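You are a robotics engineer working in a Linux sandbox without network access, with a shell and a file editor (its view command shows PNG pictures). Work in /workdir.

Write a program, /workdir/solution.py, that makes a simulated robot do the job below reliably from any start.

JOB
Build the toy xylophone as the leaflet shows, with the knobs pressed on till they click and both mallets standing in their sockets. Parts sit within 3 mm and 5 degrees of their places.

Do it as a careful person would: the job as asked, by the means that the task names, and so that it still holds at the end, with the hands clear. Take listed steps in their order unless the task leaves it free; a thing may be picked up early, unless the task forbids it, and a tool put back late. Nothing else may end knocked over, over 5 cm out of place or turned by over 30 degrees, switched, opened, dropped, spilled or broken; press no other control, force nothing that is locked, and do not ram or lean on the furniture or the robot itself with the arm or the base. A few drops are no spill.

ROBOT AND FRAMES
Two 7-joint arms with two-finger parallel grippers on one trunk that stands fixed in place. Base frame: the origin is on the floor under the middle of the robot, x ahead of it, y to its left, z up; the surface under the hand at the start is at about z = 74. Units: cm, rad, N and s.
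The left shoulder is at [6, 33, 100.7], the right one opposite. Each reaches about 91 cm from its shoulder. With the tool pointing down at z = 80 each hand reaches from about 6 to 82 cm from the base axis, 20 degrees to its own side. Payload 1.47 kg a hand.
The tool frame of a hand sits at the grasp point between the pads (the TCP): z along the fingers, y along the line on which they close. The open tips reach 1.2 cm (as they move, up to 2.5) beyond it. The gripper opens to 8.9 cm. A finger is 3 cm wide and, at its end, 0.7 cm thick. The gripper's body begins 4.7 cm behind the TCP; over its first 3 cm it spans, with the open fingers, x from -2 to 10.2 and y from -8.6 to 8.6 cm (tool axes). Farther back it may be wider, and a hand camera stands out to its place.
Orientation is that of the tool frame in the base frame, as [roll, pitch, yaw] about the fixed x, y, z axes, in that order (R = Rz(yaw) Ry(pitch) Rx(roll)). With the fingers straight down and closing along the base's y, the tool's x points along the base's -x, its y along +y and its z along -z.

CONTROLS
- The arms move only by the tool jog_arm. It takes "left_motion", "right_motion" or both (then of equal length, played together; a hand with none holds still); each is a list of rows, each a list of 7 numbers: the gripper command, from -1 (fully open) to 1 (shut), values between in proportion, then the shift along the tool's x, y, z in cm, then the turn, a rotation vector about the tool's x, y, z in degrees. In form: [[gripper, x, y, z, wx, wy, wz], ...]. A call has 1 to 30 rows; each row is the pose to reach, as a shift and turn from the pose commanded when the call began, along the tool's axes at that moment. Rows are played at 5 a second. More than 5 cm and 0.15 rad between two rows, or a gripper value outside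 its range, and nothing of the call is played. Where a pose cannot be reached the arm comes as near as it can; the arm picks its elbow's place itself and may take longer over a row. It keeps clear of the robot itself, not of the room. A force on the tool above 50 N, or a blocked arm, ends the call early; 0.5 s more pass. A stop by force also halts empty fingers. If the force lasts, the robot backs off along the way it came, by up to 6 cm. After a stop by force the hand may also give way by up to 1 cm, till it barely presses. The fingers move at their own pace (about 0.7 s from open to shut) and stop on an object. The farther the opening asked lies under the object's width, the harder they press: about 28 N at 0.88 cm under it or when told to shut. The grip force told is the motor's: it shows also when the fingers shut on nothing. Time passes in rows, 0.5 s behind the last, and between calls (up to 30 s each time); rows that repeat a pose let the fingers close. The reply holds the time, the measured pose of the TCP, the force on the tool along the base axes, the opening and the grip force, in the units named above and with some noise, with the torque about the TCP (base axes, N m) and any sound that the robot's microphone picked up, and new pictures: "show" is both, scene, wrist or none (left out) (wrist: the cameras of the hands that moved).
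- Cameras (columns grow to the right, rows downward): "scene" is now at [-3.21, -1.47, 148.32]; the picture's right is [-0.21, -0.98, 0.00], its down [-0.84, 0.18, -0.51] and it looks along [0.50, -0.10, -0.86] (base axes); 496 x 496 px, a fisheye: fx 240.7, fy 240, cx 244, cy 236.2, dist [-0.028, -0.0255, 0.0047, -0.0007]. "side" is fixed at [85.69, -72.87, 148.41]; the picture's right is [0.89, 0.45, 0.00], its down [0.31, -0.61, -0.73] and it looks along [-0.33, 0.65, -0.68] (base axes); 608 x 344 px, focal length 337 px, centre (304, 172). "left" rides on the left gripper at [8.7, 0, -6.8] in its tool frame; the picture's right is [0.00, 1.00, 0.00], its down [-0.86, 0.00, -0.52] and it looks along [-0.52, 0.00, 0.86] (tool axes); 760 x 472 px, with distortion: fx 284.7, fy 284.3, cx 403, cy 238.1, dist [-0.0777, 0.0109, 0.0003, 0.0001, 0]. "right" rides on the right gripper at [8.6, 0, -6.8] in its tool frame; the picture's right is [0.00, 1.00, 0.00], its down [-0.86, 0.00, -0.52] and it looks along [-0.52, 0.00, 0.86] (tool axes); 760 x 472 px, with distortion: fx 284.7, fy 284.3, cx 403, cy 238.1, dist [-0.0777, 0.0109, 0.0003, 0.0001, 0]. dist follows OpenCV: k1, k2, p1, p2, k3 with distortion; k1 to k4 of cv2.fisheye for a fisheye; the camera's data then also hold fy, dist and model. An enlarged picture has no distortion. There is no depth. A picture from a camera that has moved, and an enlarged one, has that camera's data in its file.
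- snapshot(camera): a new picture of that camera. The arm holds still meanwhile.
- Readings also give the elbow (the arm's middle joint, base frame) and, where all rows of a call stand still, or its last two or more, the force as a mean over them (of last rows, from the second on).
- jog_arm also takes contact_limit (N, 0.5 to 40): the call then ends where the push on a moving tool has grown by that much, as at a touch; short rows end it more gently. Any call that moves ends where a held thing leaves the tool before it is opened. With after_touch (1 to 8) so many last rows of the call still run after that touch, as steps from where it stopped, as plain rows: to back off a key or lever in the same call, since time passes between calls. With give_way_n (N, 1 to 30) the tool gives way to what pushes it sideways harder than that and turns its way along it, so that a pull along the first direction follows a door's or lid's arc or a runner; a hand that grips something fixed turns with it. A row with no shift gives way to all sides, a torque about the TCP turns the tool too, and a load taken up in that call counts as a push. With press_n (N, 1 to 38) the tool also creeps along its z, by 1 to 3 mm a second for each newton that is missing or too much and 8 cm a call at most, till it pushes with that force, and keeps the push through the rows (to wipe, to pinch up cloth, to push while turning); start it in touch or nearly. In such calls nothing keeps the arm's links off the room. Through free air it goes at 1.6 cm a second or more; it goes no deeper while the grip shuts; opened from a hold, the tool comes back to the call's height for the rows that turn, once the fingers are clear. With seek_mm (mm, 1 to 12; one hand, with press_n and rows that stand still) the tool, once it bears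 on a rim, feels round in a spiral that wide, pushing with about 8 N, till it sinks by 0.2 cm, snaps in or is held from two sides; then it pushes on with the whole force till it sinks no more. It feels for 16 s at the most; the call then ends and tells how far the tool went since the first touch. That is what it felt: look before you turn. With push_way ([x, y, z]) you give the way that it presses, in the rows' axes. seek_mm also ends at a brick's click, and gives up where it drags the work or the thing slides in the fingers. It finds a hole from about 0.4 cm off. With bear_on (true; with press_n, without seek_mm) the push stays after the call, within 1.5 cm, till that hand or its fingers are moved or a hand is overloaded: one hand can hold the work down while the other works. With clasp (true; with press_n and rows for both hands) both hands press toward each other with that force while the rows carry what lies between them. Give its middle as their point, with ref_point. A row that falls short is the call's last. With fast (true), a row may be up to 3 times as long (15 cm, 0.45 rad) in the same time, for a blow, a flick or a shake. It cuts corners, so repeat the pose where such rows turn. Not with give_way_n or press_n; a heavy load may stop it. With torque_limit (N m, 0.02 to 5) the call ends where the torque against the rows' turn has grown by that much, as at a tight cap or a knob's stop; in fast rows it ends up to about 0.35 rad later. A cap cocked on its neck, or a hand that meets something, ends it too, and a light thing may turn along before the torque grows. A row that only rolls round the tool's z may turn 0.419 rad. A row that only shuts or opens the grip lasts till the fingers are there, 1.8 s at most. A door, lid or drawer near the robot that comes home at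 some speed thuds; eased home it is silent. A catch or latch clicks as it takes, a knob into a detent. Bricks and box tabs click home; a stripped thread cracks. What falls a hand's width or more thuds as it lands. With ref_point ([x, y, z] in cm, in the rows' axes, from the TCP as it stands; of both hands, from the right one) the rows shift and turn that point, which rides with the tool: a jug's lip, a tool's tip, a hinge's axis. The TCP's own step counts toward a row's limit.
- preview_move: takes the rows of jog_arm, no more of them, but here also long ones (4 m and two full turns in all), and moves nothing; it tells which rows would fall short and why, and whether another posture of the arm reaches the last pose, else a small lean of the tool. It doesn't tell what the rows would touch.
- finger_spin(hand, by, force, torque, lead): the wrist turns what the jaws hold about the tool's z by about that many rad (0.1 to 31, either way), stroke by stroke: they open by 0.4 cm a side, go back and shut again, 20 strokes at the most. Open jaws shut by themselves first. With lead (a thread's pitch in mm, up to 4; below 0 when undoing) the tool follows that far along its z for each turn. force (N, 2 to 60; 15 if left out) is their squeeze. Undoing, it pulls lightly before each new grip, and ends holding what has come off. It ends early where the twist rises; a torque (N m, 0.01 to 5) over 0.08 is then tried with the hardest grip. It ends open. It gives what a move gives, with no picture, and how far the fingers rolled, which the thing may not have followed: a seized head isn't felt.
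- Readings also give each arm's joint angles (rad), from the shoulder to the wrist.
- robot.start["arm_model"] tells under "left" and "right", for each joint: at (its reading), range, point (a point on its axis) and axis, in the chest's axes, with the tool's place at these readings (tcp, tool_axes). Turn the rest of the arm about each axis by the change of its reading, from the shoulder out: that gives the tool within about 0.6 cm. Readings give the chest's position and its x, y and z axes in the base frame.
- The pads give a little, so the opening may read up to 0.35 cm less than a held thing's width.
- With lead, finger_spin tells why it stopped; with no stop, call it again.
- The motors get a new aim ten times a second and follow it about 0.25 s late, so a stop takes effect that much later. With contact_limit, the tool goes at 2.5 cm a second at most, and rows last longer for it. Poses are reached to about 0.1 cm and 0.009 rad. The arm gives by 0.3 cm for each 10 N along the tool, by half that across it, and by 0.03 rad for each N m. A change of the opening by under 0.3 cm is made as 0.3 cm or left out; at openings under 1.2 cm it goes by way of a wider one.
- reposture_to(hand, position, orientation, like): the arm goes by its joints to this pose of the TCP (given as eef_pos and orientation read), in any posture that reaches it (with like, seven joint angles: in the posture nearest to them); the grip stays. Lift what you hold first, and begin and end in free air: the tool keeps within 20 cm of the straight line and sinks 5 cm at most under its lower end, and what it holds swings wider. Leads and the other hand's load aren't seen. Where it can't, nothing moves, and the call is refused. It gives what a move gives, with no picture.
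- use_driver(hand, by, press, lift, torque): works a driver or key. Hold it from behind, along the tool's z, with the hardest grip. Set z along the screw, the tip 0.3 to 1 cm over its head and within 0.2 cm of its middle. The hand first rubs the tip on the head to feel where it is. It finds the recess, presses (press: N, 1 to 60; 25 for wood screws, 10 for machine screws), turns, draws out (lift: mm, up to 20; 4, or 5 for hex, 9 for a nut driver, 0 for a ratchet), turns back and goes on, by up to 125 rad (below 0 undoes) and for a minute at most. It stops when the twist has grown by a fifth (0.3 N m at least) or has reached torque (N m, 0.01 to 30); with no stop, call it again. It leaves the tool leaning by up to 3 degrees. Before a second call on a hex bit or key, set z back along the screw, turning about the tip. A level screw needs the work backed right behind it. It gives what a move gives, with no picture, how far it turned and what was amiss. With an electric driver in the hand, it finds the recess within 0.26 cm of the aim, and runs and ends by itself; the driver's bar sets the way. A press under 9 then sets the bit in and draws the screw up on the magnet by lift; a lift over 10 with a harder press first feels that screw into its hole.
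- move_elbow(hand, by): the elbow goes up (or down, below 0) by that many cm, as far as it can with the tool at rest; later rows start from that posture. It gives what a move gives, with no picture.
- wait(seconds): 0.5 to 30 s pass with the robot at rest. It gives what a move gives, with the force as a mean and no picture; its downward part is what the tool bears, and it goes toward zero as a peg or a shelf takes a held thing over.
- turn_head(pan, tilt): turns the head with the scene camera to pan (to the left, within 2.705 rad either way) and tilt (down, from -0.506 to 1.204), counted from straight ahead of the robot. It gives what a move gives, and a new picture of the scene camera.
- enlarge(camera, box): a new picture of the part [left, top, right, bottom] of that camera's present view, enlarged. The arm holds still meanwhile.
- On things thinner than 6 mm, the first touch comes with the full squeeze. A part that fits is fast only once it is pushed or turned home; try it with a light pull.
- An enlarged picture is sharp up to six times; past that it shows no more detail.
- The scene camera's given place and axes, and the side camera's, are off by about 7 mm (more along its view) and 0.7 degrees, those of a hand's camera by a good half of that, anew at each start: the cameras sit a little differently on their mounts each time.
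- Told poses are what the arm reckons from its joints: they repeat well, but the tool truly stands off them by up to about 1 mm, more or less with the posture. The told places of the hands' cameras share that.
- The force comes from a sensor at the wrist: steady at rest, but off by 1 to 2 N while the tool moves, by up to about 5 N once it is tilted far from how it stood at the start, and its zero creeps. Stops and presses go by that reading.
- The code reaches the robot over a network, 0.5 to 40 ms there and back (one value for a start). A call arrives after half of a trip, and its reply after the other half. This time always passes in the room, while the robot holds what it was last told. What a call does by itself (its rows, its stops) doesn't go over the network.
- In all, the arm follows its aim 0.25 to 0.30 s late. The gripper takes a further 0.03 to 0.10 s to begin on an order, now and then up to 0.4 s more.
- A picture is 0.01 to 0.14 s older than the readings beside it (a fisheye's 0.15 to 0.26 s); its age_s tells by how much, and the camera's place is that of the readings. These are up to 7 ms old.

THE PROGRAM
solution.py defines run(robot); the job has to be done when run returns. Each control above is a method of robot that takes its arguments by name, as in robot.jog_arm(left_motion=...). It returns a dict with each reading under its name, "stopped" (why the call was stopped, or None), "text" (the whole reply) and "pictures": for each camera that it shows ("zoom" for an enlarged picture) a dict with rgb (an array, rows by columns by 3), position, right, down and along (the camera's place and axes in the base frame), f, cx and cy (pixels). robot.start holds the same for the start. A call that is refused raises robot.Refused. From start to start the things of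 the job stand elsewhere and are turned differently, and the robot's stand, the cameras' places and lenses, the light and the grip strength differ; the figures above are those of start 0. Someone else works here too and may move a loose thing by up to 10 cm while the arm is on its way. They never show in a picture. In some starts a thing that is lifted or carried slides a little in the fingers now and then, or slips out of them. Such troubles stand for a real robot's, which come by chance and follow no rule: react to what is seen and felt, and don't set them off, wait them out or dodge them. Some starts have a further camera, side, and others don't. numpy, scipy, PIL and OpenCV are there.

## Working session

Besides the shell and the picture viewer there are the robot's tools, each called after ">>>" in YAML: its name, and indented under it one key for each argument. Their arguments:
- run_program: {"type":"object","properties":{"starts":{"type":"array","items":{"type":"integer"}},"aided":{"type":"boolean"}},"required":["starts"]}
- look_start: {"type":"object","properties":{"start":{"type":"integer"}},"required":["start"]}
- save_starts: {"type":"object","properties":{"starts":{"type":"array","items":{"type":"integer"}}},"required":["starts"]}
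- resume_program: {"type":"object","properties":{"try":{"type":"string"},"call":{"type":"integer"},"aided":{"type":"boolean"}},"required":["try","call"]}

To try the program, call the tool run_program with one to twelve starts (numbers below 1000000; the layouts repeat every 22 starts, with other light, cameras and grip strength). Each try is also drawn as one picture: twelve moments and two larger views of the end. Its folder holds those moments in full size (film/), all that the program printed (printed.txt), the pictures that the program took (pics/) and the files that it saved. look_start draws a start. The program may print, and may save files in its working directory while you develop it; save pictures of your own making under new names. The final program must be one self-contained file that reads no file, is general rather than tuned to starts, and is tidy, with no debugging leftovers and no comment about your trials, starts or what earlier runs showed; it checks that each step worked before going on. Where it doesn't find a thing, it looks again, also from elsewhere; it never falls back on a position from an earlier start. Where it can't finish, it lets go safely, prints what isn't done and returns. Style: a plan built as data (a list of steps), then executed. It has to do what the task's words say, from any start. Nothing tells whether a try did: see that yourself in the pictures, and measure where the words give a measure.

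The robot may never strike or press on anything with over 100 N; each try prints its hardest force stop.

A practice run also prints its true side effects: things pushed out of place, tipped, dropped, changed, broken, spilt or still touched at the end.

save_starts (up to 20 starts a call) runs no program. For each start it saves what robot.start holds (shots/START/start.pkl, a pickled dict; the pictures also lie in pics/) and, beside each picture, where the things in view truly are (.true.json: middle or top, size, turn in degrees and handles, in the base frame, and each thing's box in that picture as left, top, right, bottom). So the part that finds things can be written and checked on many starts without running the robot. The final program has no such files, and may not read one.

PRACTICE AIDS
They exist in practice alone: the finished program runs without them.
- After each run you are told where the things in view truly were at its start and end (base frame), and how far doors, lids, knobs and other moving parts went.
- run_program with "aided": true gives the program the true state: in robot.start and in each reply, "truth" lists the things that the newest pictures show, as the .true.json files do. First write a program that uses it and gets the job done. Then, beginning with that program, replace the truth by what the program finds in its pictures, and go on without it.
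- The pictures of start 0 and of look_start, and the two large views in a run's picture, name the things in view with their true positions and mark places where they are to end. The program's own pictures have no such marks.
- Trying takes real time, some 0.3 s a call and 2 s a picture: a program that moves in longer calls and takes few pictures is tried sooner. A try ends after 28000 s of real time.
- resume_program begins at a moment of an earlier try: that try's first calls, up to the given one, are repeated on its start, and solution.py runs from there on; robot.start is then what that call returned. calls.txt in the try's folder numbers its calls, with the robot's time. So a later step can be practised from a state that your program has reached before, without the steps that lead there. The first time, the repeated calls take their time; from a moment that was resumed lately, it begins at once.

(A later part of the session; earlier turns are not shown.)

```bash
cd /workdir && cat src/50_arm.py src/70_scene.py
```

```text
# ---------------------------------------------------------------- the arms

STRETCH = 64.9          # from the shoulder to the wrist, at the most
WRIST_BACK, WRIST_SIDE = 24.7, 7.6


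class Chain:
    """The kinematics and the bulk of one arm."""

    def __init__(self, model, chest):
        self.at, self.limits = np.array(model["at"]), np.array(model["range"])
        self.points = apply(chest, model["point"])
        self.axes = unit(np.array(model["axis"])) @ chest[:3, :3].T
        home = pose(model["tcp"])
        home[:3, :3] = Rotation.from_matrix(np.array(model["tool_axes"]).T).as_matrix()
        self.home, self.shoulder = chest @ home, self.points[0]
        self.outward = np.sign(self.shoulder[1])

    def forward(self, q):
        """A point on each joint's axis, those axes, and the pose of the tool."""
        T, points, axes = np.eye(4), np.empty((7, 3)), np.empty((7, 3))
        for k, (point, axis) in enumerate(zip(self.points, self.axes)):
            points[k], axes[k] = T[:3, :3] @ point + T[:3, 3], T[:3, :3] @ axis
            turn = pose(turn=axis * (q[k] - self.at[k]))
            turn[:3, 3] = point - turn[:3, :3] @ point
            T = T @ turn
        return points, axes, T @ self.home

    def follow(self, q, goal, margin=0.1):
        """The joints after the least motion to a pose; None if it is out of reach."""
        for _ in range(12):
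            points, axes, T = self.forward(q)
            error = np.r_[(goal[:3, 3] - T[:3, 3]) / 100,
                          cv2.Rodrigues(goal[:3, :3] @ T[:3, :3].T)[0].ravel()]
            if norm(error[:3]) < 5e-4 and norm(error[3:]) < 3e-3:
                free = (q > self.limits[:, 0] + margin) & (q < self.limits[:, 1] - margin)
                return q if free.all() else None
            J = np.r_[np.cross(axes, T[:3, 3] - points).T / 100, axes.T]
            step = J.T @ np.linalg.solve(J @ J.T + 2e-5 * np.eye(6), error)
            q = q + step / max(1, norm(step) / 0.4)
        return None

    def balls(self, q):
        """Balls (x, y, z, radius) that hold the links."""
        points, axes, T = self.forward(q)
        shoulder, upper, elbow, wrist = points[[1, 2, 3, 5]]
        back = axes[4] * (axes[4] @ (elbow - wrist))
        flange = T[:3, 3] - WRIST_BACK * T[:3, 2]
        knuckle, joint = self.outward * axes[3], self.outward * axes[5]
        balls = [(*(shoulder + s * (upper - shoulder)), 6.0) for s in (0.3, 0.6, 0.9)]
        balls += [(*elbow, 5.8), (*(elbow + 7.5 * knuckle), 5.8), (*wrist, 5.0),
                  (*((flange + wrist) / 2), 4.8), (*(flange - T[:3, 2]), 5.0),
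                  (*(flange + 3 * T[:3, 2]), 4.6)]
        balls += [(*(wrist + s * back + out * knuckle), 5.2)
                  for s, out in ((0.88, 8), (0.78, 7), (0.72, 2), (0.6, 0), (0.5, 0))]
        balls += [(*(wrist + s * back + out * joint), 4.4)
                  for s, out in ((0.4, 0.5), (0.3, 2.5), (0.2, 5.5), (0.1, 7), (0, 7))]
        return np.array(balls)

    def stretch(self, T):
        """The least distance from shoulder to wrist, and the last joint's angle, at a pose."""
        x, y, z = (T[:3, 3] - self.shoulder) @ T[:3, :3]
        return np.hypot(z - WRIST_BACK, np.hypot(x, y) - WRIST_SIDE), np.arctan2(y, x)

    def outward_of(self, T):
        """The level way from the shoulder to the flange."""
        return (T[:3, 3] - WRIST_BACK * T[:3, 2] - self.shoulder) * (1, 1, 0)

    def strain(self, T):
        """How awkward a pose is; infinite where it is out of reach."""
        stretch, roll = self.stretch(T)
        if stretch > STRETCH - 0.4 or abs(roll) > 160 * DEG:
            return np.inf
        return (0.1 * max(stretch - 60, 0) ** 2 + max(abs(roll) / DEG - 80, 0) / 40
                + 0.15 * max(30 - norm(self.outward_of(T)), 0))

    def drawn_in(self, T):
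        """The pose, moved toward the shoulder as far as it is out of reach."""
        for _ in range(3):
            excess = max(self.stretch(T)[0] - STRETCH + 0.6, 0)
            T = shifted(T, -excess * unit(self.outward_of(T)))
        return T

    def line(self, A, B):
        """Rows from one pose to another, turning the way round that the wrist allows."""
        ends = []
        for T in (A, B):
            yaw, pitch, roll = tool_angles(T)
            bearing = np.arctan2(*self.outward_of(T)[1::-1])
            ends.append(np.r_[T[:3, 3], bearing + wrap(yaw - bearing), pitch, roll])
        way = ends[1] - ends[0]
        rows = int(max(norm(way[:3]) / 4, np.abs(way[3:]).sum() / 0.14)) + 1
        return [tool(v[:3], *v[3:]) for v in np.linspace(*ends, rows + 1)[1:]]

    def posture(self, T, swivel=0.0):
        """Joint angles for a pose, with the elbow up, or swung inward by the swivel."""
        q = np.array([-swivel, -0.2, swivel, 2.0, 0, 1.2, 0])
        for row in self.line(self.forward(q)[2], T):
            q = q if q is None else self.follow(q, row)
        return q


class Obstacles:
    """Points that an arm has to keep clear of."""
    AMPLE = 1.5
    MARGINS = {"hand": 0.4}

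    def __init__(self, points):
        self.points, self.tree = points, cKDTree(points, balanced_tree=False)

    def room(self, T, solids):
        """How far solids at the pose T stay from the obstacles, at most AMPLE."""
        centres, least = apply(T, [solid.centre for solid in solids]), self.AMPLE
        nearest = self.tree.query(centres, distance_upper_bound=20)[0]
        for solid, centre, distance in zip(solids, centres, nearest):
            margin = self.MARGINS.get(solid.material, 0)
            reach = solid.radius + margin + max(least, 0)
            if centre[2] - reach < TABLE_Z > apply(T, solid.points)[:, 2].min() - 2 * margin:
                return -1.0
            if distance < reach:
                near = self.points[self.tree.query_ball_point(centre, reach)]
                least = min(least, solid.distance(apply(inv(T), near)).min() - margin)
        return least

    def spare(self, chain, q):
        """How far the links of an arm stay from the obstacles and the table."""
        balls = chain.balls(q)
        nearest = self.tree.query(balls[:, :3], distance_upper_bound=9)[0]
        return (np.minimum(nearest, balls[:, 2] - TABLE_Z) - balls[:, 3]).min()

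    def drive(self, chain, q, poses, solids, room, care=1.0):
        """The joints after going through the poses; None if it falls short or comes too near."""
        if q is None or any(self.room(blend(A, B, s), solids) < room
                            for A, B in zip(poses, poses[1:]) for s in (1, 2 / 3, 1 / 3)):
            return None
        for T in poses[1:]:
            q = chain.follow(q, T, 0.1 * care)
            if q is None or self.spare(chain, q) < 0.8 * care:
                return None
        return q

    def route(self, chain, q, A, B, solids, care=1.0):
        """Rows that lead clear from A to B, and the joints at their end, or None for both.

        With less care, the margins to the obstacles and to the joints' ends are narrower."""
        room = min(self.room(A, solids), self.room(B, solids)) - 0.1
        room = np.clip(room, 0.3 * care - 0.25, 0.6 * care + 0.3)
        top = max(A[2, 3], B[2, 3])
        ways = [[raised(A, up * (A[2, 3] < 100)), raised(B, up * (B[2, 3] < 100))] for up in (3, 9)]
        for z in (top + up for up in (0, 6, 12, 20) if top + up < 116):
            a, b = raised(A, z - A[2, 3]), raised(B, z - B[2, 3])
            middle = chain.line(a, b)
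            middle = middle[len(middle) // 2]
            ways += [[a, b], [a, shifted(middle, (44 - middle[0, 3], -0.3 * middle[1, 3], 0)), b]]
        for way in [[]] * bool(apart(A, B)[0] < 4) + ways:
            stops = [A, *map(chain.drawn_in, way), B]
            poses = [A] + [row for a, b in zip(stops, stops[1:]) for row in chain.line(a, b) + [b]]
            end = self.drive(chain, q, poses, solids, room, care)
            if end is not None:
                return poses[1:], end
        return None, None

    def reach(self, chain, q, A, B, solids):
        return None if q is None else self.route(chain, q, A, B, solids)[1]

    def can_swing(self, chain, q, end, solids):
        """Whether an arm can go by its joints from one posture to another."""
        least = min(self.spare(chain, q), 0.5) - 0.2
        return all(self.spare(chain, p) > least and self.room(chain.forward(p)[2], solids) > 0.5
                   for p in np.linspace(q, end, 40)[1:])


class Arm:
    """One arm with its hand and camera. `aim` is the pose last commanded."""

    def __init__(self, robot, side):
        self.robot, self.side = robot, side
        chest = pose(robot.start["chest position"])
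        chest[:3, :3] = Rotation.from_matrix(np.array(robot.start["chest axes"]).T).as_matrix()
        self.chain = Chain(robot.start["arm_model"][side], chest)
        self.rest = tool((41, 33, 110) if side == "left" else (38, -42, 110), 0)
        self.mount, self.gain, self.clicks = np.eye(4), np.ones(3, np.float32), 0
        self.read(robot.start)
        self.aim, self.opening = self.measured, OPEN

    def read(self, reply):
        self.measured = pose(reply[f"{self.side}_eef_pos"])
        angles = reply[f"{self.side}_orientation"]
        self.measured[:3, :3] = Rotation.from_euler("xyz", angles).as_matrix()
        self.joints = np.array(reply[f"{self.side}_joint angles"])
        self.gap = float(np.clip(reply[f"{self.side}_finger_gap"], 0, OPEN))
        self.force = np.array(reply[f"{self.side}_contact_force"])
        self.reply = reply
        self.clicks += any(line.startswith("heard") and ("snap" in line or "click" in line)
                           for line in reply["text"].splitlines())
        note(self, reply)  #dbg

    def play(self, poses, **options):
        """Goes through the poses; tells whether it got to the last one without a stop."""
        for k in range(0, len(poses), 30):
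            rows = [[1 - 2 * self.opening / OPEN, *step[:3], *step[3:] / DEG]
                    for step in (twist(inv(self.aim) @ T) for T in poses[k:k + 30])]
            self.read(self.robot.jog_arm(**{f"{self.side}_motion": rows}, **options))
            self.aim = poses[k + len(rows) - 1]
            if self.reply["stopped"] or "out of reach" in self.reply["text"]:
                self.aim = self.measured
                return False
        return True

    def glide(self, goal, step=1.0, **options):
        """Goes straight to a near pose in short rows."""
        distance, angle = apart(self.aim, goal)
        rows = int(max(distance / step, angle / 0.06)) + 1
        return self.play([blend(self.aim, goal, (k + 1) / rows) for k in range(rows)], **options)

    def feel(self, goal, limit, step):
        """Goes straight to a pose, but stops at a touch; tells how far it fell short."""
        start = self.aim
        if self.glide(goal, step, contact_limit=limit):
            return 0.0
        way = goal[:3, 3] - start[:3, 3]
        share = np.clip((self.measured[:3, 3] - start[:3, 3]) @ way / (way @ way), 0, 1)
        if "row's line" in (self.reply["stopped"] or ""):
            self.aim = blend(start, goal, share)
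        return (1 - share) * norm(way)

    def grip(self, opening):
        self.opening = opening
        self.play([self.aim] * 2)

    def take_posture(self, T, joints):
        angles = Rotation.from_matrix(T[:3, :3]).as_euler("xyz")
        try:
            self.read(self.robot.reposture_to(hand=self.side, position=list(T[:3, 3]),
                                              orientation=list(angles), like=list(joints)))
        except self.robot.Refused as refusal:
            raise NoWay(f"the {self.side} arm cannot change its posture: {refusal}") from None
        self.aim = self.measured if self.reply["stopped"] else T

    def look(self):
        self.play([self.aim] * 2, show="wrist")
        picture = self.reply["pictures"][self.side]
        self.gain = balance(picture["rgb"], self.gain)
        keep(self, picture)  #dbg
        return View(picture, self.gain, self.mount, self.gap)

    def skin(self):
        """Points round the whole arm, at a safe distance."""
        hand = [(*apply(self.aim, at), 6.0) for at in ((0, 0, -2), (0, 0, -11), (7, 0, -9))]
        balls = np.r_[self.chain.balls(self.joints), hand]
        ways = unit(grid(*[np.linspace(-1, 1, 6)] * 3))
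        return (balls[:, None, :3] + (balls[:, None, 3:] + 2.5) * ways).reshape(-1, 3)


# ---------------------------------------------------------------- the workplace

SURVEY_PLACES = ((58, 33), (77, 33), (73, 5), (53, 5))
SURVEY_SHIFTS = ((0, 0), (-6, 7), (-14, -5), (2, -7))
STUDY_SHIFTS = ((-12, 0), (-3, 11), (2, 0), (-3, -11))
WORK_AREA = np.arange(22, 101, 0.6), np.arange(-62, 66, 0.6)


class Workplace:
    """The two arms, and what is known of the table."""

    def __init__(self, robot):
        self.arms = [Arm(robot, side) for side in ("left", "right")]
        self.things, self.base, self.seated = [], None, []
        self.clutter, self.clutter_points = Clutter(), np.zeros((0, 3))

    def scene(self, *without):
        return [(thing.pose, thing.solids) for thing in self.things if thing not in without]

    def obstacles(self, arm, *without):
        return Obstacles(np.concatenate(
            [self.clutter_points] + [other.skin() for other in self.arms if other is not arm]
            + [thing.skin for thing in self.things if thing not in without]))

    def travel(self, arm, goal, held=None, load=()):
        """Takes a hand through free air; `load` is the bulk of what it holds."""
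        solids = hand_solids(max(arm.gap, arm.opening)) + CAMERA_BODY + list(load)
        obstacles = self.obstacles(arm, held)
        for care in (1, 0.6, 0.2):
            rows, _ = obstacles.route(arm.chain, arm.joints, arm.aim, goal, solids, care)
            if rows:
                if care < 1: log("  care", care)  #dbg
                if not arm.play(rows):
                    raise Trouble(f"the {arm.side} arm was stopped: {arm.reply['stopped']}")
                return
        raise NoWay(f"the {arm.side} arm finds no clear way")

    def park(self, arm, swivel=0.0):
        """Takes an arm to its place of rest, by its joints if the hand finds no way."""
        joints = arm.chain.posture(arm.rest, swivel)
        try:
            if apart(arm.aim, arm.rest)[0] > 1:
                self.travel(arm, arm.rest)
        except NoWay:
            solids = hand_solids(arm.gap) + CAMERA_BODY
            log("  swing", arm.side, arm.joints)  #dbg
            while not self.obstacles(arm).can_swing(arm.chain, arm.joints, joints, solids):
                if arm.aim[2, 3] > arm.rest[2, 3]:
                    raise
                self.travel(arm, arm.chain.drawn_in(shifted(arm.aim, (-1, 0, 3))))
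        if np.abs(joints - arm.joints).max() > 0.05:
            arm.take_posture(arm.rest, joints)

    def look_down(self, arm, x, y, heights=(112,)):
        """A picture straight down, with the fingers shut out of the way; none if out of reach."""
        T = tool((0, 0, 0), 0, 31 * DEG)
        arm.opening = 0.0
        for z in heights:
            with contextlib.suppress(NoWay):
                self.travel(arm, arm.chain.drawn_in(shifted(T, (x, y, z) - (T @ CAMERA)[:3, 3])))
                return [arm.look()]
        return []

    def calibrate(self, arm, views):
        """Finds how the camera sits on the hand, from three pictures of the base."""
        found = detect(views, BASE, BASE.solids)
        if not found:
            return False
        centre, close = found[0].place, []
        bearing = np.arctan2(*(centre - arm.chain.shoulder)[1::-1])
        arm.opening = OPEN
        for yaw in bearing + arm.chain.outward * np.array([105, 0, -105]) * DEG:
            aside = 3 * np.array([np.cos(yaw), np.sin(yaw)])
            self.travel(arm, arm.chain.drawn_in(tool((*centre[:2] + aside, TABLE_Z + 20), yaw)))
            close.append(arm.look())
        base = resting(found[0].pose, BASE.solids, (3, 3, 0.01, 0.001, 0.001, 0.3))
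        mount = Estimate(np.eye(4), [0.5] * 3 + [0.005] * 3)
        fit(close, [base], [], (20, 12, 6, 3, 2), mount)
        log("mount", arm.side, twist(mount.pose) * [1, 1, 1, 57.3, 57.3, 57.3], base.pose[:3, 3], yaw_of(base.pose) / DEG, base.share)  #dbg
        views += close
        if base.share > 0.8:
            arm.mount = mount.pose
        for view in views:
            view.pose = view.told @ arm.mount
        return base.share > 0.8

    def map(self, views):
        self.clutter = Clutter()
        for view in views:
            self.clutter.carve(view)
        for thing in self.things:
            self.clutter.erase(thing)
        self.clutter_points = self.clutter.points()

    def look_round(self, arm, attempt):
        """Pictures of an arm's side of the table, from other places at each attempt."""
        dx, dy = SURVEY_SHIFTS[attempt % len(SURVEY_SHIFTS)]
        return [view for x, y in SURVEY_PLACES
                for view in self.look_down(arm, x + dx, arm.chain.outward * (y + dy))]

    def take_stock(self, views):
        """Finds the base and all that stands upright on the table."""
        known, self.things = self.things, []
        for kind in (BASE, LEAFLET, HOLDER, *PARTS):
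            if not self.missing(kind):
                continue
            solids = self.base.solids if kind is BASE and self.base else list(kind.solids)
            self.things += detect(
                views, kind, solids, self.things,
                [thing.pose for thing in known if thing.kind is kind and thing.tidy],
                [(self.base.pose @ seat, kind.solids) for seated, seat in self.seated
                 if seated is kind])[:self.missing(kind)]
            if not self.things:
                self.things = known
                raise Trouble("the base was not found")
            self.base = self.things[0]
        log("stock", [k.name for k in (BASE, LEAFLET, HOLDER, *PARTS) if self.missing(k)], "base", self.base.share, [(t.kind.name, t.place[:2].round(1)) for t in self.things if known and not any(o.kind is t.kind and norm(o.place - t.place) < 1 for o in known)])  #dbg

    def get_ready(self):
        """Calibrates both cameras and takes stock."""
        views = []
        for arm in self.arms:
            arm.take_posture(arm.rest, arm.chain.posture(arm.rest))
        for arm in self.arms:
            own = [arm.look()]
            for attempt in range(len(SURVEY_SHIFTS)):
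                self.clutter_points = np.zeros((0, 3))
                own += self.look_round(arm, attempt)
                self.map(views + own)
                if self.calibrate(arm, own):
                    break
            else:
                raise Trouble("the base was not found")
            self.park(arm)
            views += own
        self.take_stock(views)
        self.map(views)

    def sight_base(self, views, *parts, without=()):
        """Fits the base anew, and with it the estimates of some parts; gives its seen pose."""
        base = self.base
        seen = resting(base.pose, base.solids, (1, 1, 0.1, 0.003, 0.003, 0.05))
        fit(views, [*parts, seen], self.scene(base, *without), WIDE_SEARCH)
        log("  base", seen.share, seen.change[:3])  #dbg
        if seen.share < BASE.proof:
            raise Trouble("the base is not where it was")
        base.pose = upright(*seen.pose[:2, 3], TABLE_Z, yaw_of(seen.pose))
        return seen.pose

    def study(self, kind, guess, survey):
        """Looks at a part from all round, to locate it better."""
        place = apply(guess, kind.bulk.centre)
        arm = self.arms[int(place[1] < 0)]
        close = [view for dx, dy in STUDY_SHIFTS
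                 for view in self.look_down(arm, place[0] + dx, place[1] + dy, (98, 104))]
        self.park(arm)
        if close and self.base.solids[0].distance(apply(inv(self.base.pose), place)) < 8:
            with contextlib.suppress(Trouble):
                self.sight_base(close)
        views = nearest(close + survey, place)
        around = [at + np.arange(-3, 3, 0.3) for at in place[:2]]
        place = (suspects(views, kind, self.scene(), *around) + [place])[0]
        return locate(views, kind, self.scene(), [guess, *attitudes(views, kind, place)])

    def search(self, step, survey, guesses):
        """Looks for the missing parts of a step on the table and on the xylophone."""
        kind, scene, studied = step.kind, self.scene(), []
        starts = [(apply(T, kind.bulk.centre), [T]) for T in guesses + self.free_seats(step)]
        starts += [(place, attitudes(nearest(survey, place), kind, place))
                   for place in suspects(survey, kind, scene, *WORK_AREA)]
        leads = [locate(nearest(survey, place), kind, scene, poses) for place, poses in starts if poses]
        leads.sort(key=lambda lead: -lead[0])
        log(" leads", *[f"{m:.2f}@{apply(T, kind.bulk.centre).round(0)}" for m, T in leads[:8]])  #dbg
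        for merit, T in leads:
            if not self.missing(kind) or merit < 0.3 or len(studied) > kind.count:
                break
            rough = Thing(kind, T, kind.solids)
            if not rough.among(studied + self.things):
                studied.append(rough)
                merit, T = self.study(kind, T, survey)
                thing = Thing(kind, T, kind.solids)
                log(" study", rough.place, "merit", merit, thing.place, "tilt", np.arccos(min(1, T[2, 2])) / DEG, "yaw", yaw_of(T) / DEG, "tidy", thing.tidy, true_of(kind, thing.place))  #dbg
                if merit > kind.proof and not thing.among(self.things):
                    self.things.append(thing)

    def look_again(self, step, attempt, doubted=None):
        """Looks the table over anew; of this step's parts it trusts only those that lie as before."""
        survey = []
        for arm in self.arms:
            self.park(arm)
        for arm in self.arms:
            survey += [arm.look(), *self.look_round(arm, attempt)]
            self.park(arm)
        trusted = [thing for thing in self.things if thing.tidy and thing is not doubted]
        self.take_stock(survey)
        new = [thing for thing in self.things if thing.kind is step.kind and not thing.among(trusted)]
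        self.things = [thing for thing in self.things if thing not in new]
        self.map(survey)
        if self.missing(step.kind):
            self.search(step, survey, [thing.pose for thing in new])
            self.map(survey)

    def missing(self, kind):
        """How many things of a kind are neither fitted nor found."""
        return (kind.count - sum(thing.kind is kind for thing in self.things)
                - sum(seated is kind for seated, _ in self.seated))

    def free_seats(self, step):
        """The poses of the seats of a step that are still empty."""
        return [self.base.pose @ seat for seat in step.seats if not any(
            kind is step.kind and norm((seat - taken)[:3, 3]) < 1 for kind, taken in self.seated)]

    def book(self, thing, seat):
        """From now on a part belongs to the base."""
        self.things.remove(thing)
        self.seated.append((thing.kind, seat))
        self.base.solids += [solid.moved(seat) for solid in thing.solids]
```

```bash
cd /workdir && cat src/75_plan.py src/80_skill.py src/90_run.py
```

```text
# ---------------------------------------------------------------- choosing a way to carry a part

HOVER = 6.0                 # the distance from which the hand looks at a part before it takes it
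SIGHT = 3.0                 # the height over its posts at which a part is first lined up
SWIVELS = (0.0, 0.35, 0.7, -0.35)
SLACKS = (1.4, 0.8)         # how much wider than a part the fingers open to take it
RELEASE_SLACK = 0.7
LEAST_ROOM = 0.15
EASY = 9.0                  # a move that costs more is better made by way of a bare spot


@dataclass
class Hold:
    """How the hand takes a part: poses of the tool in the frame of the part.

    A skewed hand turns the part as it shuts, from the pose `before` to the pose `after`."""
    cost: float
    before: np.ndarray
    after: np.ndarray
    width: float            # between the pads, once they are shut
    span: float             # between the pads, as they meet the part
    slants: tuple = (0, 1)  # the hand may come and go straight up (0), or aslant as it points (1)


def top_hold(kind, cost, offset, pitch, roll=0.0, skew=0.0, slants=Hold.slants):
    """A hold on the sides of an upright part."""
    tip, half = tip_of(kind.width), kind.width / 2
    T = pose(turn=(roll, 0, 0)) @ tool((0, 0, 0), 0, pitch)
    pad = apply(T, grid(np.linspace(-1.5, 1.5, 16), [0], np.linspace(tip - 4.2, tip, 22)))
    lowest = kind.grip[0] if not roll else 0.1 + (half + 0.68) * abs(np.sin(roll))
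    lift = lowest - pad[:, 2].min()
    patch = pad[pad[:, 2] + lift < kind.grip[1]]
    T = shifted(T, (*-patch.mean(0)[:2], lift))
    span = kind.width / np.cos(skew) + (np.ptp(patch[:, 0]) + 0.4) * abs(np.tan(skew))
    return Hold(cost, upright(offset, 0, 0, skew) @ T, pose((offset, 0, 0)) @ T, kind.width, span,
                slants)


def square_holds(kind):
    """Holds that are true enough to seat a part, and in which the camera sees an end of it."""
    holds = [top_hold(kind, 0.25 * rank + 0.6 * (pitch / 15) ** 2, offset, pitch * DEG, slants=(0,))
             for rank, offset in enumerate(kind.offsets) for pitch in (0, 10, 20, 30, 40)]
    ends = [(s * (kind.bounds[1, 0] - 0.4), 0, kind.bounds[1, 2]) for s in SIDES]
    return [hold for hold in holds if kind.round or any(
        -0.8 < down / ahead < 0.6 for _, down, ahead in apply(inv(hold.after @ CAMERA), ends))]


def rough_holds(kind, dice=None):
    """Holds that will do to fetch a part from a far or cramped place; dice scatter them."""
    holds = []
    rolls = (0,) if kind.round else (0, 10, -10, 18, -18)[:5 if kind.width < 2 else 3]
    skews = (0,) if kind.round else (0, 12, -12, 24, -24, 36, -36, 48, -48)
    for angles in itertools.product(range(-20, 61, 10), rolls, skews):
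        pitch, roll, skew = angles + (dice.uniform(-5, 5, 3) if dice else np.zeros(3))
        reach = max(kind.bounds[1, 0] - 1.1 - kind.width / 2 * abs(np.tan(skew * DEG)), 0)
        cost = (pitch / 35) ** 2 + abs(roll) / 4 + (abs(skew) / 10) ** 1.3
        holds += [top_hold(kind, cost + abs(offset) / 4, offset, *np.radians([pitch, roll, skew]))
                  for offset in np.linspace(-reach, reach, 2 * int(reach / 1.5) + 1)]
    return holds


def pinch_holds(kind, pitches=range(0, 360, 15), sideways=(0, -0.6, 0.6, -1.1, 1.1)):
    """Holds for a toppled part, which may lie near the edge or the end of the pads."""
    width = kind.pinch.width
    return [Hold(abs(aside) + 3 * (0.8 - depth), T, T, width, width)
            for place, pitch, aside, depth in itertools.product(
                kind.pinch.places, pitches, sideways, (0.8, 0.5))
            for T in [place @ tool((0, 0, 0), 0, pitch * DEG)
                      @ pose((aside, 0, depth - tip_of(width)))]]


@dataclass
class Move:
    """A way to carry a thing from the pose `start` to the pose `goal`."""
    cost: float
    arm: Arm
    hold: Hold
    thing: Thing
    start: np.ndarray
    opening: float
    goal: np.ndarray = None
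    step: Step = None
    swivel: float = 0.0
    slant: float = 0.0

    def pick(self, back=0.0):
        """The pose of the tool as it takes the part, or so far back on its way there."""
        T = self.start @ self.hold.before
        return shifted(T, back * unit(UP - self.slant * T[:3, 2]))

    @property
    def place(self):
        return raised(self.goal @ self.hold.after, self.step.drop)


def withdrawn(T, step):
    """Where the tool goes after it has let go of a part at the pose T."""
    return T @ pose((0, 0, -SIGHT)) if step is LAY_DOWN else raised(T, step.lead + SIGHT - step.drop)


def hand_cost(arm, obstacles, T, opening):
    """How awkward and how cramped a pose of the hand is; infinite where it is impossible."""
    if not -0.75 < T[2, 0] < 0.97 or abs(T[2, 1]) > -1.15 * T[2, 2]:
        return np.inf
    strain = max(arm.chain.strain(T), arm.chain.strain(raised(T, HOVER)))
    if strain == np.inf:
        return strain
    room = obstacles.room(T, hand_solids(opening) + CAMERA_BODY)
    return strain + 1 + T[2, 2] + 1.2 / room if room > LEAST_ROOM else np.inf


def akin(A, B):
    distance, angle = apart(A, B)
    return distance < 2.5 and angle < 9 * DEG


class Planner:
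    """Finds moves that the arms can make without touching anything, as things stand now.

    After several setbacks it gives the less handy holds a chance, too."""

    def __init__(self, workplace, setbacks=0):
        self.arms = workplace.arms
        self.obstacles = functools.lru_cache(maxsize=None)(workplace.obstacles)
        self.dice, self.whim = np.random.default_rng(setbacks), np.clip(setbacks - 1, 0, 3)

    def picks(self, arm, hold, things):
        """The ways to take one of the things with this hold."""
        for thing in things:
            for T in thing.kind.alike(thing.pose):
                cost, opening = min(
                    (hand_cost(arm, self.obstacles(arm), T @ hold.before, hold.span + slack) - slack,
                     hold.span + slack) for slack in SLACKS)
                if cost < np.inf:
                    cost += hold.cost + self.whim * self.dice.random()
                    yield Move(cost, arm, hold, thing, T, opening)

    def places(self, arm, hold, things, goals, step):
        """The goals at which a part, so held, can be let go, with their costs."""
        obstacles = self.obstacles(arm, *[thing for thing in things if not thing.tidy])
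        costs = [(hand_cost(arm, obstacles, raised(T @ hold.after, step.drop),
                            hold.width + RELEASE_SLACK), T) for T in goals]
        return sorted((place for place in costs if place[0] < np.inf), key=lambda place: place[0])

    def moves(self, things, holds, goals, step):
        """Moves whose two ends are possible, the easiest first."""
        groups = [list(self.picks(arm, hold, things)) for arm in self.arms for hold in holds]
        groups = sorted(filter(None, groups), key=lambda picks: min(pick.cost for pick in picks))
        ends = ((picks, places) for picks in groups[:400]
                if (places := self.places(picks[0].arm, picks[0].hold, things, goals, step)))
        moves = [replace(pick, goal=goal, step=step,
                         cost=pick.cost + cost + 0.01 * norm(goal[:3, 3] - pick.thing.place))
                 for picks, places in itertools.islice(ends, 40)
                 for cost, goal in places[:40] for pick in picks]
        return sorted(moves, key=lambda move: move.cost)

    def rehearse(self, move):
        """Goes through a move in thought and sets its details; tells the pose at which it fails."""
        arm, chain, hold, step = move.arm, move.arm.chain, move.hold, move.step
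        pick, place = move.pick(), move.place
        above, away = raised(place, step.lead + SIGHT - step.drop), withdrawn(place, step)
        wide = hand_solids(move.opening) + CAMERA_BODY
        narrow = hand_solids(hold.width + RELEASE_SLACK) + CAMERA_BODY
        load = [move.thing.kind.bulk.moved(inv(hold.after))]
        before, after = self.obstacles(arm), self.obstacles(arm, move.thing)
        room = 0.3 if hold.span > hold.width else min(after.room(move.pick(0.1), load) - 0.1, 0.3)
        blame = pick
        for move.slant, move.swivel in itertools.product(hold.slants, SWIVELS):
            lift = [move.pick(back) for back in (0.4, 0.8, 1.5, 2.5, 4, HOVER)]
            if any(before.room(T, wide) < LEAST_ROOM or after.room(T, load) < room for T in lift):
                continue
            hover = lift[-1]
            q = before.reach(chain, chain.posture(arm.rest, move.swivel), arm.rest, hover, wide)
            q = before.drive(chain, q, [hover, pick, hover], wide, LEAST_ROOM)
            blame = blame if q is None else place
            q = after.reach(chain, q, hover, above, narrow + load)
            q = after.drive(chain, q, [above, place, away], narrow, LEAST_ROOM)
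            if after.reach(chain, q, away, arm.rest, narrow) is not None:
                return None
        return blame

    def best(self, things, holds, goals, step):
        """The easiest move that takes one of the things to one of the goals, or None."""
        failed = []
        for move in self.moves(things, holds, goals, step)[:3000]:
            if not any(arm is move.arm and (akin(T, move.pick()) or akin(T, move.place))
                       for arm, T in failed):
                failed.append((move.arm, self.rehearse(move)))
                if failed[-1][1] is None:
                    return move
                if len(failed) > 40:
                    break
        return None

    def spots(self, things, holds, seats, step, lean=0.0):
        """Bare places on the table from which a part, lying so, is easily brought to a seat."""
        kind = step.kind
        ways = [(hold.cost + cost, arm, hold) for arm in self.arms for hold in holds
                for cost, _ in self.places(arm, hold, things, seats, step)[:1]]
        yaws = np.arange(12 if lean else 1 if kind.round else 6) * np.pi / 6
        spots = [upright(x, y, TABLE_Z, yaw) @ kind.tipped(lean)
                 for x, y, yaw in grid(np.arange(30, 72, 5), np.arange(-42, 43, 6), yaws)]
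        spine = kind.spine(15)
        for _, arm, hold in sorted(ways, key=lambda way: way[0])[:6]:
            obstacles = self.obstacles(arm)
            good = [T for T in spots if apply(T, spine)[:, 0].min() > 25
                    and obstacles.tree.query(apply(T, spine))[0].min() > kind.width / 2 + 2.5
                    and min(hand_cost(arm, obstacles, U @ hold.before, hold.width + SLACKS[0])
                            for U in kind.alike(T)[::max(kind.turns // 6, 1)]) < 1.8 + 2 * lean]
            if good:
                return good
        return []

    def rescue(self, thing, seats, step):
        """A move that brings a fallen part nearer to standing upright on a bare spot.

        A mallet goes into its socket from a spot on which it lies the right way."""
        kind = thing.kind
        if kind is MALLET:
            holds = pinch_holds(kind, (-30, -45), (1.1,))
            return self.best([thing], holds, seats, step) or self.best(
                [thing], pinch_holds(kind),
                self.spots([thing], holds, seats, step, kind.pinch.leans[0] * DEG)[::7], LAY_DOWN)
        spots = self.spots([thing], square_holds(kind), seats, step)
        spots.sort(key=lambda T: norm(T[:3, 3] - thing.place))
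        spots = [T for spot in spots[::len(spots) // 12 + 1]
                 for T in kind.alike(spot)[::max(kind.turns // 6, 1)]]
        ways = [] if thing.toppled else [(rough_holds(kind), 0)]
        for holds, lean in ways + [(pinch_holds(kind), lean) for lean in kind.pinch.leans]:
            goals = [T @ kind.tipped(s * lean * DEG) for T in spots for s in SIDES]
            if move := self.best([thing], holds, goals, LAY_DOWN):
                return move
        return None

    def choose(self, things, seats, step):
        """The next move: a part to its seat, or else to a spot from which that is easier."""
        kind, holds = step.kind, square_holds(step.kind)
        seats = [T for seat in seats for T in kind.alike(seat)]
        for thing in things:
            if not thing.tidy and (move := self.rescue(thing, seats, step)):
                return move
        things = [thing for thing in things if thing.tidy]
        direct = self.best(things, holds, seats, step)
        fresh = [thing for thing in things if not (direct and thing.fetched)]
        if fresh and kind is not MALLET and (direct is None or direct.cost > EASY):
            spots = [T for spot in self.spots(fresh, holds, seats, step) for T in kind.alike(spot)]
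            for dice in [None] + [self.dice] * 3 * (direct is None):
                if move := self.best(fresh, rough_holds(kind, dice), spots, LAY_DOWN):
                    return move
        return direct


# ---------------------------------------------------------------- handling a part

TOUCH = 3.0                 # N
PUSHES = (10, 20, 30, 40)   # N
CLEAR = 0.7                 # the height over its posts at which a part is lined up at last
NUDGES = (0, 0, 0.15, -0.15)
SEATED = 0.5                # a part that sits no higher than this is on its posts


def misfit(kind, A, B):
    """How far the ends of a part lie apart in two poses: on the level, and in height."""
    ends = kind.spine(2, 0.85)
    offs = [apply(A, ends) - apply(T, ends) for T in kind.alike(B)]
    return min((norm(off[:, :2], 1).max(), np.abs(off[:, 2]).max()) for off in offs)


def press_home(workplace, arm, thing, seat, step, yaw):
    """Feels with shut fingertips that a part is in its seat, and presses it till it clicks."""
    kind, base = thing.kind, workplace.base
    tap = seat @ pose((0 if kind.round else 1.4, 0, kind.bounds[1, 2] + tip_of(0)))
    arm.grip(0.0)
    workplace.travel(arm, tool(apply(base.pose @ tap, 2.5 * UP), yaw))
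    workplace.sight_base([arm.look()])
    top = tool((base.pose @ tap)[:3, 3], yaw)
    arm.glide(raised(top, 1.5))
    height = arm.feel(raised(top, -SEATED), TOUCH, 0.1) - SEATED
    log(" tap", height, arm.measured[2, 3] - top[2, 3])  #dbg
    there, clicks = abs(height) < SEATED, arm.clicks
    for push in PUSHES if there and step.click else ():
        arm.feel(raised(arm.aim, -2.9), push, 0.1)
        log(" press", push, arm.measured[2, 3] - top[2, 3], arm.force, arm.gap)  #dbg
        if arm.clicks > clicks:
            break
    arm.glide(raised(top, SIGHT))
    if not there:
        raise Trouble(f"the {kind.name} does not sit right")
    if step.click and arm.clicks == clicks:
        print(f"A {kind.name} was pressed with {PUSHES[-1]} N, but no click was heard.")
    workplace.book(thing, seat)


class Errand:
    """One move being made. `held` is the pose of the part in the frame of the tool."""

    def __init__(self, workplace, move):
        self.workplace, self.move = workplace, move
        self.arm, self.thing, self.kind = move.arm, move.thing, move.thing.kind
        self.seat = inv(workplace.base.pose) @ move.goal
        self.held = None

    @property
    def holding(self):
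        hold = self.move.hold
        return not self.arm.opening and hold.width - 0.5 < self.arm.gap < hold.span + 0.3

    def take(self):
        """Looks at the part from close by, grips it and lifts it."""
        workplace, move, arm, thing = self.workplace, self.move, self.arm, self.thing
        workplace.park(arm, move.swivel)
        arm.grip(move.opening)
        workplace.travel(arm, move.pick(HOVER))
        lean = 0.02 if self.kind is MALLET else 0.003
        part = resting(move.start, thing.solids, (1.5, 1.5, 0.05, lean, lean, 0.1))
        fit([arm.look()], [part], workplace.scene(thing), WIDE_SEARCH)
        log(" at pick", part.share, part.change[:6] * SHOW, part.doubt[:2])  #dbg
        if part.share < self.kind.proof:
            raise Trouble(f"the {self.kind.name} is not where it was")
        move.start = raised(part.pose, move.start[2, 3] - part.pose[2, 3])
        arm.glide(move.pick(HOVER - 1))
        if arm.feel(move.pick(), TOUCH + 1, 0.5) < 0.25:
            arm.grip(0.0)
        log(" gap", arm.gap, arm.force)  #dbg
        if self.holding:
            self.held = inv(move.hold.after)
        else:
            arm.grip(move.opening)
        arm.glide(move.pick(HOVER), 1.5)
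        if not self.holding:
            raise Trouble(f"the fingers did not get hold of the {self.kind.name}")

    def inspect(self, with_base=False):
        """Sees how the part lies in the fingers; gives its pose, and that of its seat."""
        workplace, hold, view = self.workplace, self.move.hold, self.arm.look()
        guess, base = view.tool @ inv(hold.after), workplace.base.pose
        pads = guess @ pose(apply(hold.after, (0, 0, tip_of(hold.width) - 0.5)))
        sways = (0.05 if self.thing.tidy else 0.15,) * 2 if self.kind is MALLET else (0.005, 0.02)
        part = Estimate(guess, (0.3, 0.15, 0.15, *sways, 0.02), self.thing.solids, pads)
        if with_base:
            base = workplace.sight_base([view], part, without=[self.thing])
        else:
            fit([view], [part], workplace.scene(self.thing), WIDE_SEARCH)
        log(" held", part.share, part.change[:6] * SHOW, "true", true_change(self.kind, guess, pads))  #dbg
        if not self.holding or part.share < self.kind.proof:
            raise Trouble(f"the {self.kind.name} is not in the fingers as it should be")
        self.held = inv(view.tool) @ part.pose
        return part.pose, base @ self.seat

    def bring(self, T):
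        """Carries the part to a pose."""
        self.workplace.travel(self.arm, T @ inv(self.held), self.thing,
                              [self.kind.bulk.moved(self.held)])

    def line_up(self):
        """Holds the part just over its posts; gives the pose of the tool that seats it."""
        arm = self.arm
        for look in range(4):
            part, seat = self.inspect(with_base=True)
            if self.kind.round:
                seat = seat @ spun(yaw_of(inv(seat) @ part))
            home = seat @ inv(part) @ arm.aim
            error = misfit(self.kind, part, seat)[0]
            log("   misfit", error, "height", part[2, 3] - seat[2, 3])  #dbg
            arm.glide(raised(home, self.move.step.lead + CLEAR))
            if look and error < 0.12:
                break
        return home

    def lower(self, home):
        """Lets the part down over its posts; tells whether it went onto them."""
        arm, step = self.arm, self.move.step
        goal = raised(home, step.drop)
        f0 = arm.force  #dbg
        short = arm.feel(goal, TOUCH, 0.2)
        log(" lower", short, arm.force - f0)  #dbg
        if short + step.drop > step.lead - 0.45:
            return False
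        if short > 0.1 and not step.click:
            short = arm.feel(goal, 10, 0.2)
            log(" lower", short, arm.force - f0)  #dbg
        return short < 0.3

    def let_go(self, step):
        self.arm.grip(self.move.hold.width + RELEASE_SLACK)
        self.held = None
        self.arm.glide(withdrawn(self.arm.aim, step), 1.5)

    def looks_seated(self):
        """Whether a picture shows the part in its seat beyond doubt."""
        part = resting(self.thing.pose, self.thing.solids, (0.5, 0.5, 0.3, 0.02, 0.02, 0.05))
        base = self.workplace.sight_base([self.arm.look()], part, without=[self.thing])
        aside, above = misfit(self.kind, part.pose, base @ self.seat)
        log(" seated", part.share, aside, above)  #dbg
        if part.share > self.kind.proof and aside > 0.8:
            raise Trouble(f"the {self.kind.name} lies beside its seat")
        return part.share > self.kind.proof and max(aside, above) < 0.4

    def put_in(self):
        """Puts the part into its seat, and makes sure that it sits there."""
        workplace, arm, step = self.workplace, self.arm, self.move.step
        self.inspect()
        self.bring(raised(workplace.base.pose @ self.seat, step.lead + SIGHT))
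        for nudge in NUDGES:
            home = shifted(self.line_up(), nudge * unit(arm.aim[:3, 0] * (1, 1, 0)))
            if nudge:
                arm.glide(raised(home, step.lead + CLEAR))
            if self.lower(home):
                break
            arm.glide(raised(home, step.lead + CLEAR), 0.5)
        else:
            raise Trouble(f"the {self.kind.name} does not go into its seat")
        self.let_go(step)
        self.thing.pose = workplace.base.pose @ self.seat
        if not step.click and self.looks_seated():
            workplace.book(self.thing, self.seat)
        else:
            press_home(workplace, arm, self.thing, self.seat, step, yaw_of(arm.aim))

    def put_down(self, T):
        """Lowers the part till it touches, or to a pose, and lets go of it."""
        self.arm.feel(raised(T @ inv(self.held), -0.05), TOUCH, 0.4)
        self.thing.pose = self.arm.aim @ self.held
        self.let_go(LAY_DOWN)

    def make(self):
        """Makes the move; tells whether it is known afterwards how the part lies."""
        move, toppled = self.move, self.thing.toppled
        self.take()
        if move.step is LAY_DOWN:
            self.bring(raised(move.goal, SIGHT))
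            self.put_down(move.goal)
            self.thing.pose, self.thing.fetched = move.goal, True
        else:
            self.put_in()
        self.workplace.park(self.arm, move.swivel)
        return not (toppled and move.step is LAY_DOWN)

    def give_up(self):
        """If the hand still has the part, it takes it back, or else puts it down where it is."""
        if self.held is None or self.arm.gap < 0.3:
            return
        back = self.move.start
        try:
            self.bring(raised(back, SIGHT + 2 * (self.kind is MALLET)))
        except Trouble:
            back = self.arm.aim @ self.held
            back = raised(back, TABLE_Z - self.kind.foot(back))
        if self.arm.gap > 0.3:
            self.put_down(back)


# ---------------------------------------------------------------- the job

PATIENCE = 10               # after so many tries for one seat, the job is given up


def press_if_threaded(workplace, step, things):
    """Finishes a part that has fallen into a seat; tells whether there was one."""
    for thing, seat in itertools.product(things, workplace.free_seats(step)):
        if max(misfit(step.kind, thing.pose, seat)) < SEATED:
            arm = workplace.arms[int(seat[1, 3] < 0)]
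            yaw = np.arctan2(*(workplace.base.place - seat[:3, 3])[1::-1])
            press_home(workplace, arm, thing, inv(workplace.base.pose) @ seat, step,
                       np.clip(yaw, -np.pi / 2, np.pi / 2))
            workplace.park(arm)
            return True
    return False


def fill_seat(workplace, step):
    """Fills one seat of a step, looking the table over anew after each setback."""
    seated, setbacks, doubted, sure = len(workplace.seated), 0, None, True
    for _ in range(PATIENCE):
        errand = None
        try:
            if not sure:
                workplace.look_again(step, setbacks - 1, doubted)
            things = [thing for thing in workplace.things if thing.kind is step.kind]
            if not press_if_threaded(workplace, step, things):
                move = Planner(workplace, setbacks).choose(things, workplace.free_seats(step), step)
                if not move:
                    raise Trouble(f"no {step.kind.name} was found within reach")
                errand, doubted = Errand(workplace, move), move.thing
                mark(workplace, move)  #dbg
                sure = errand.make()
        except Trouble as trouble:
            log("TROUBLE", trouble)  #dbg
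            print(f"Setback: {trouble}.")
            setbacks, sure = setbacks + 1, False
            if errand:
                errand.give_up()
        if len(workplace.seated) > seated:
            return
    raise Trouble(f"no {step.kind.name} could be fitted")


def run(robot):
    workplace = Workplace(robot)
    steps = list(PLAN)
    try:
        workplace.get_ready()
        while steps:
            while workplace.free_seats(steps[0]):
                fill_seat(workplace, steps[0])
            del steps[0]
        print("The xylophone is built.")
    except (Trouble, robot.Refused) as trouble:
        print(f"Stopped: {trouble}. Not fitted:", ", ".join(step.kind.name for step in steps))
    for arm in workplace.arms:
        with contextlib.suppress(Trouble):
            workplace.park(arm)
```

```bash
cd /workdir && cat dev/build.sh dev/hooks.py dev/run_b.py dev/run_drop.py dev/ed.py dev/world.py; ls runs
```

```text
#!/bin/bash
# dev build: build.sh dev/run_x.py ; final: build.sh final
cd /workdir
if [ "$1" = final ]; then cat src/*.py | grep -v '#dbg$' > solution.py; else cat src/*.py dev/hooks.py $1 > solution.py; fi
python3 -m py_compile solution.py && wc -l solution.py; rm -rf __pycache__


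import pickle, time
np.set_printoptions(precision=2, suppress=True, linewidth=200)
SHOTS, NOW, CALLS, MARKS = [], [0.0], [0], {}
SHOW = np.array([1, 1, 1, 57.3, 57.3, 57.3])
LOGF = open("log.txt", "w") if "OFFLINE" not in globals() else None
def log(*a):
    print(f"[{NOW[0]:.0f}|c{CALLS[0]}|s{len(SHOTS)-1}]", *[round(float(x), 2) if isinstance(x, (float, np.floating)) else x for x in a], flush=True, file=LOGF)
def note(arm, reply):
    NOW[0] = reply["time_s"]; CALLS[0] += NOW[0] > 0
    odd = [l for l in reply["text"].split("\n") if l and not l.startswith(("left_", "right_", "time_s", "chest", "head", "stopped", "truth")) and "picture" not in l and "joints allow" not in l]
    stop = reply["stopped"] or ""
    if "as much as was asked" in stop and len(stop) < 190: stop = ""
    if (stop or odd) and reply["time_s"] > 0: log("  !", arm.side, stop[:200], [o[:200] for o in odd], arm.force)
def true_change(kind, guess, frame):
    truth = SHOTS[-1].get("truth")
    if not truth: return ""
    truth = truth["things"] if isinstance(truth, dict) else truth
    mid = apply(guess, kind.bounds.mean(0))
    near = min((t for t in truth if kind.name in t["name"]), key=lambda t: norm(t["centre"] - mid), default=None)
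    if near is None or norm(near["centre"] - mid) > 8: return "-"
    return f"{(near['centre'] - mid) @ frame[:3, :3]} t{near['tilt']}"
VERBOSE = False
def true_of(kind, place):
    for shot in SHOTS[::-1][:4]:
        truth = shot.get("truth")
        if not truth: return ""
        truth = truth["things"] if isinstance(truth, dict) else truth
        for t in truth:
            if kind.name in t["name"] and norm(t["centre"] - place) < 6: return f"true {t['centre']} t{t['tilt']} y{t['yaw']}"
    return "-"
def mark(w, move):
    log("MOVE", describe(move))
    MARKS[CALLS[0]] = dict(dump(w), seated=[(k.name, s) for k, s in w.seated], gains=[a.gain for a in w.arms], aims=[a.aim for a in w.arms], openings=[a.opening for a in w.arms], fetched=[t.fetched for t in w.things])
def keep(arm, picture):
    SHOTS.append(dict(side=arm.side, pic={k: v for k, v in picture.items() if k != "rgb"}, gap=arm.gap, gain=arm.gain, mount=arm.mount, q=arm.joints, aim=arm.aim, call=CALLS[0], truth=arm.reply.get("truth"), fits=[]))
def fitted(views, e):
    if len(views) == 1 and SHOTS and np.allclose(views[0].eye, (views[0].told @ SHOTS[-1]["mount"])[:3, 3]) and np.allclose(views[0].told[:3, 3], SHOTS[-1]["pic"]["position"]):
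        name = next((k.name for k in (BASE, LEAFLET, HOLDER, *PARTS) if k.solids[0] is e.solids[0]), None)
        SHOTS[-1]["fits"].append(dict(name=name, n=len(e.solids), guess=e.guess, pose=e.pose, share=e.share, frame=e.frame, spread=e.spread))
def dump(w):
    return dict(things=[(t.kind.name, t.pose) for t in w.things], heights=w.clutter.heights.astype(np.uint8), mounts=[a.mount for a in w.arms], joints=[a.joints for a in w.arms])
def describe(m):
    h=m.hold;y,p,r=tool_angles(h.after)/DEG;sk=yaw_of(h.before@inv(h.after))/DEG
    return f'{m.thing.kind.name} {m.arm.side[0]} c{m.cost:.0f} p{p:.0f} o{h.after[0,3]:.0f}'+(f' r{r:.0f}' if abs(r)>1 else '')+(f' k{sk:.0f}' if abs(sk)>1 else '')+(f' s{m.swivel}' if m.swivel else '')+(' slant' if m.slant else '')+f' {m.start[0,3]:.0f},{m.start[1,3]:.0f}'+(' LAY' if m.step is LAY_DOWN else '')+f' >{m.goal[0,3]:.0f},{m.goal[1,3]:.0f}'
_run = run
def run(robot):
    try: _run(robot)
    except Exception as t:
        import traceback; log(traceback.format_exc()); print("CRASH", repr(t))
    finally:
        pickle.dump(dict(shots=SHOTS, marks=MARKS), open("log.pkl", "wb"))
DROP = {"rail": 0.35, "bar": 0.12, "keeper": 0.3, "knob": 0.25, "mallet": 0.4}
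_travel = Workplace.travel
def travel(self, arm, goal, held=None, load=()):
    if held is not None and not getattr(self, "calm", 0) > NOW[0] and RNG.random() < next(p for k, p in DROP.items() if k in held.kind.name):
        solids = hand_solids(max(arm.gap, arm.opening)) + CAMERA_BODY + list(load)
        rows, _ = self.obstacles(arm, held).route(arm.chain, arm.joints, arm.aim, goal, solids)
        if rows:
            k = int(RNG.random() * len(rows) * 0.9) + 1
            log("DROP", held.kind.name, k, len(rows), rows[k - 1][:3, 3])
            arm.play(rows[:k]); arm.opening = arm.gap + 1.0; arm.play((rows[k:] + rows[-1:] * 2)[:2]); arm.play([arm.aim] * 2); arm.grip(0.0)
            self.calm = NOW[0] + 260
            raise Trouble("dropped on purpose")
    _travel(self, arm, goal, held, load)
Workplace.travel = travel
_run = run
def run(robot):
    global RNG
    RNG = np.random.default_rng(int(robot.start["pictures"]["left"]["rgb"].sum()))
    try: _run(robot)
    except Exception as t:
        import traceback; log(traceback.format_exc()); print("CRASH", repr(t))
    finally:
        pickle.dump(dict(shots=SHOTS, marks=MARKS), open("log.pkl", "wb"))
def sub(f,a,b):
    f='/workdir/'+f;s=open(f).read();assert s.count(a)==1,(f,s.count(a),a);open(f,'w').write(s.replace(a,b))
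def between(f,a,b,new):
    f='/workdir/'+f;s=open(f).read();assert s.count(a)==1,(f,s.count(a),a);i=s.index(a);j=s.index(b,i+1) if b else len(s);open(f,'w').write(s[:i]+new+s[j:])
exec(open('/workdir/dev/load.py').read())
KINDS={k.name:k for k in (BASE,LEAFLET,HOLDER,*PARTS)}
def world(st,path=None):
    class R: start=pickle.load(open(f'/workdir/shots/{st%22}/start.pkl','rb'))
    w=Workplace(R)
    d=pickle.load(open(path or f'/workdir/dev/worlds/{st}.pkl','rb'))
    w.things=[Thing(KINDS[n],T,KINDS[n].solids) for n,T in d['things']];w.base=w.things[0]
    w.clutter.heights=d['heights'].astype(float);w.clutter_points=w.clutter.points()
    for a,m in zip(w.arms,d['mounts']): a.mount=m;a.aim=a.rest;a.joints=a.chain.posture(a.rest)
    return w
def topview(things,cl,S=4):
    im=cv2.applyColorMap(np.uint8(np.clip(cl.heights.reshape(len(cl.XS),-1)[::-1,::-1]*10,0,255)),cv2.COLORMAP_BONE);im=cv2.resize(im,None,fx=S/2,fy=S/2,interpolation=0)
    for t in things:
        for s in t.solids:
            p=apply(t.pose,s.points);p=np.c_[(80-p[:,1])*S,(110-p[:,0])*S].astype(np.int32)
            cv2.polylines(im,[cv2.convexHull(p)],True,tuple(int(min(255,c*1.3+20)) for c in COLOURS.get(s.material,(200,200,200))),1)
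    return im
def views_of(d):
    return [View(s['pic'],s['gain'],d['mounts'][s['side']=='right'],s['gap']) for s in d['shots']]
exec(open('/workdir/dev/viz.py').read())
from PIL import Image
ASSEMBLY=list(BASE.solids)
class Run:
        s.path='/workdir/runs/'+path;s.d=pickle.load(open(s.path+'/log.pkl','rb'));s.shots=s.d['shots']
        s.files=sorted((f for f in glob.glob(s.path+'/pics/*.png') if not f.split('/')[-1].startswith('000')),key=lambda f:int(f.split('/')[-1].split('_')[0]))
    def view(s,k):
        h=s.shots[k];pic=dict(h['pic']);pic['rgb']=np.array(Image.open(s.files[k]).convert('RGB'))
        return View(pic,h['gain'],h['mount'],h['gap'])
    def solids(s,f):
        if f['name']!='base': return KINDS[f['name']].solids
        out=list(BASE.solids)
        for st in PLAN:
            for T in st.seats:
                if len(out)+len(st.kind.solids)<=f['n']+0: out+=[x.moved(T) for x in st.kind.solids]
                else: return out
        return out
    def items(s,k): return [(f['pose'],s.solids(f)) for f in s.shots[k]['fits']]
    def over(s,k,**kw): return overlay(s.view(k),s.items(k),**kw)
def world_at(R,call):
    st=int(R.path.split('start')[-1])
    class B: start=pickle.load(open(f'/workdir/shots/{st%22}/start.pkl','rb'))
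    w=Workplace(B);d=R.d['marks'][max(c for c in R.d['marks'] if c<=call)]
    w.things=[Thing(KINDS[n],T,list(KINDS[n].solids)) for n,T in d['things']];w.base=w.things[0]
    w.seated=[(KINDS[n],s) for n,s in d['seated']]
    for k,s in w.seated: w.base.solids+=[x.moved(s) for x in k.solids]
    w.clutter.heights=d['heights'].astype(float);w.clutter_points=w.clutter.points()
    for a,m,q,T in zip(w.arms,d['mounts'],d['joints'],d['aims']): a.mount=m;a.aim=T;a.joints=q
    return w
003_start0
004_start0
005_start0
006_start0
007_start0
007_start3
008_start0
008_start1
008_start10
008_start2
008_start3
008_start4
008_start5
008_start6
008_start7
008_start8
008_start9
009_start0
010_start0
010_start1
011_start1
011_start11
011_start12
011_start13
011_start15
011_start16
011_start18
011_start20
012_start11
012_start13
012_start3
013_start0
013_start1
013_start10
013_start14
013_start16
013_start17
013_start19
013_start2
013_start21
013_start6
013_start7
013_start9
014_start22
014_start23
014_start24
014_start25
014_start29
014_start38
```

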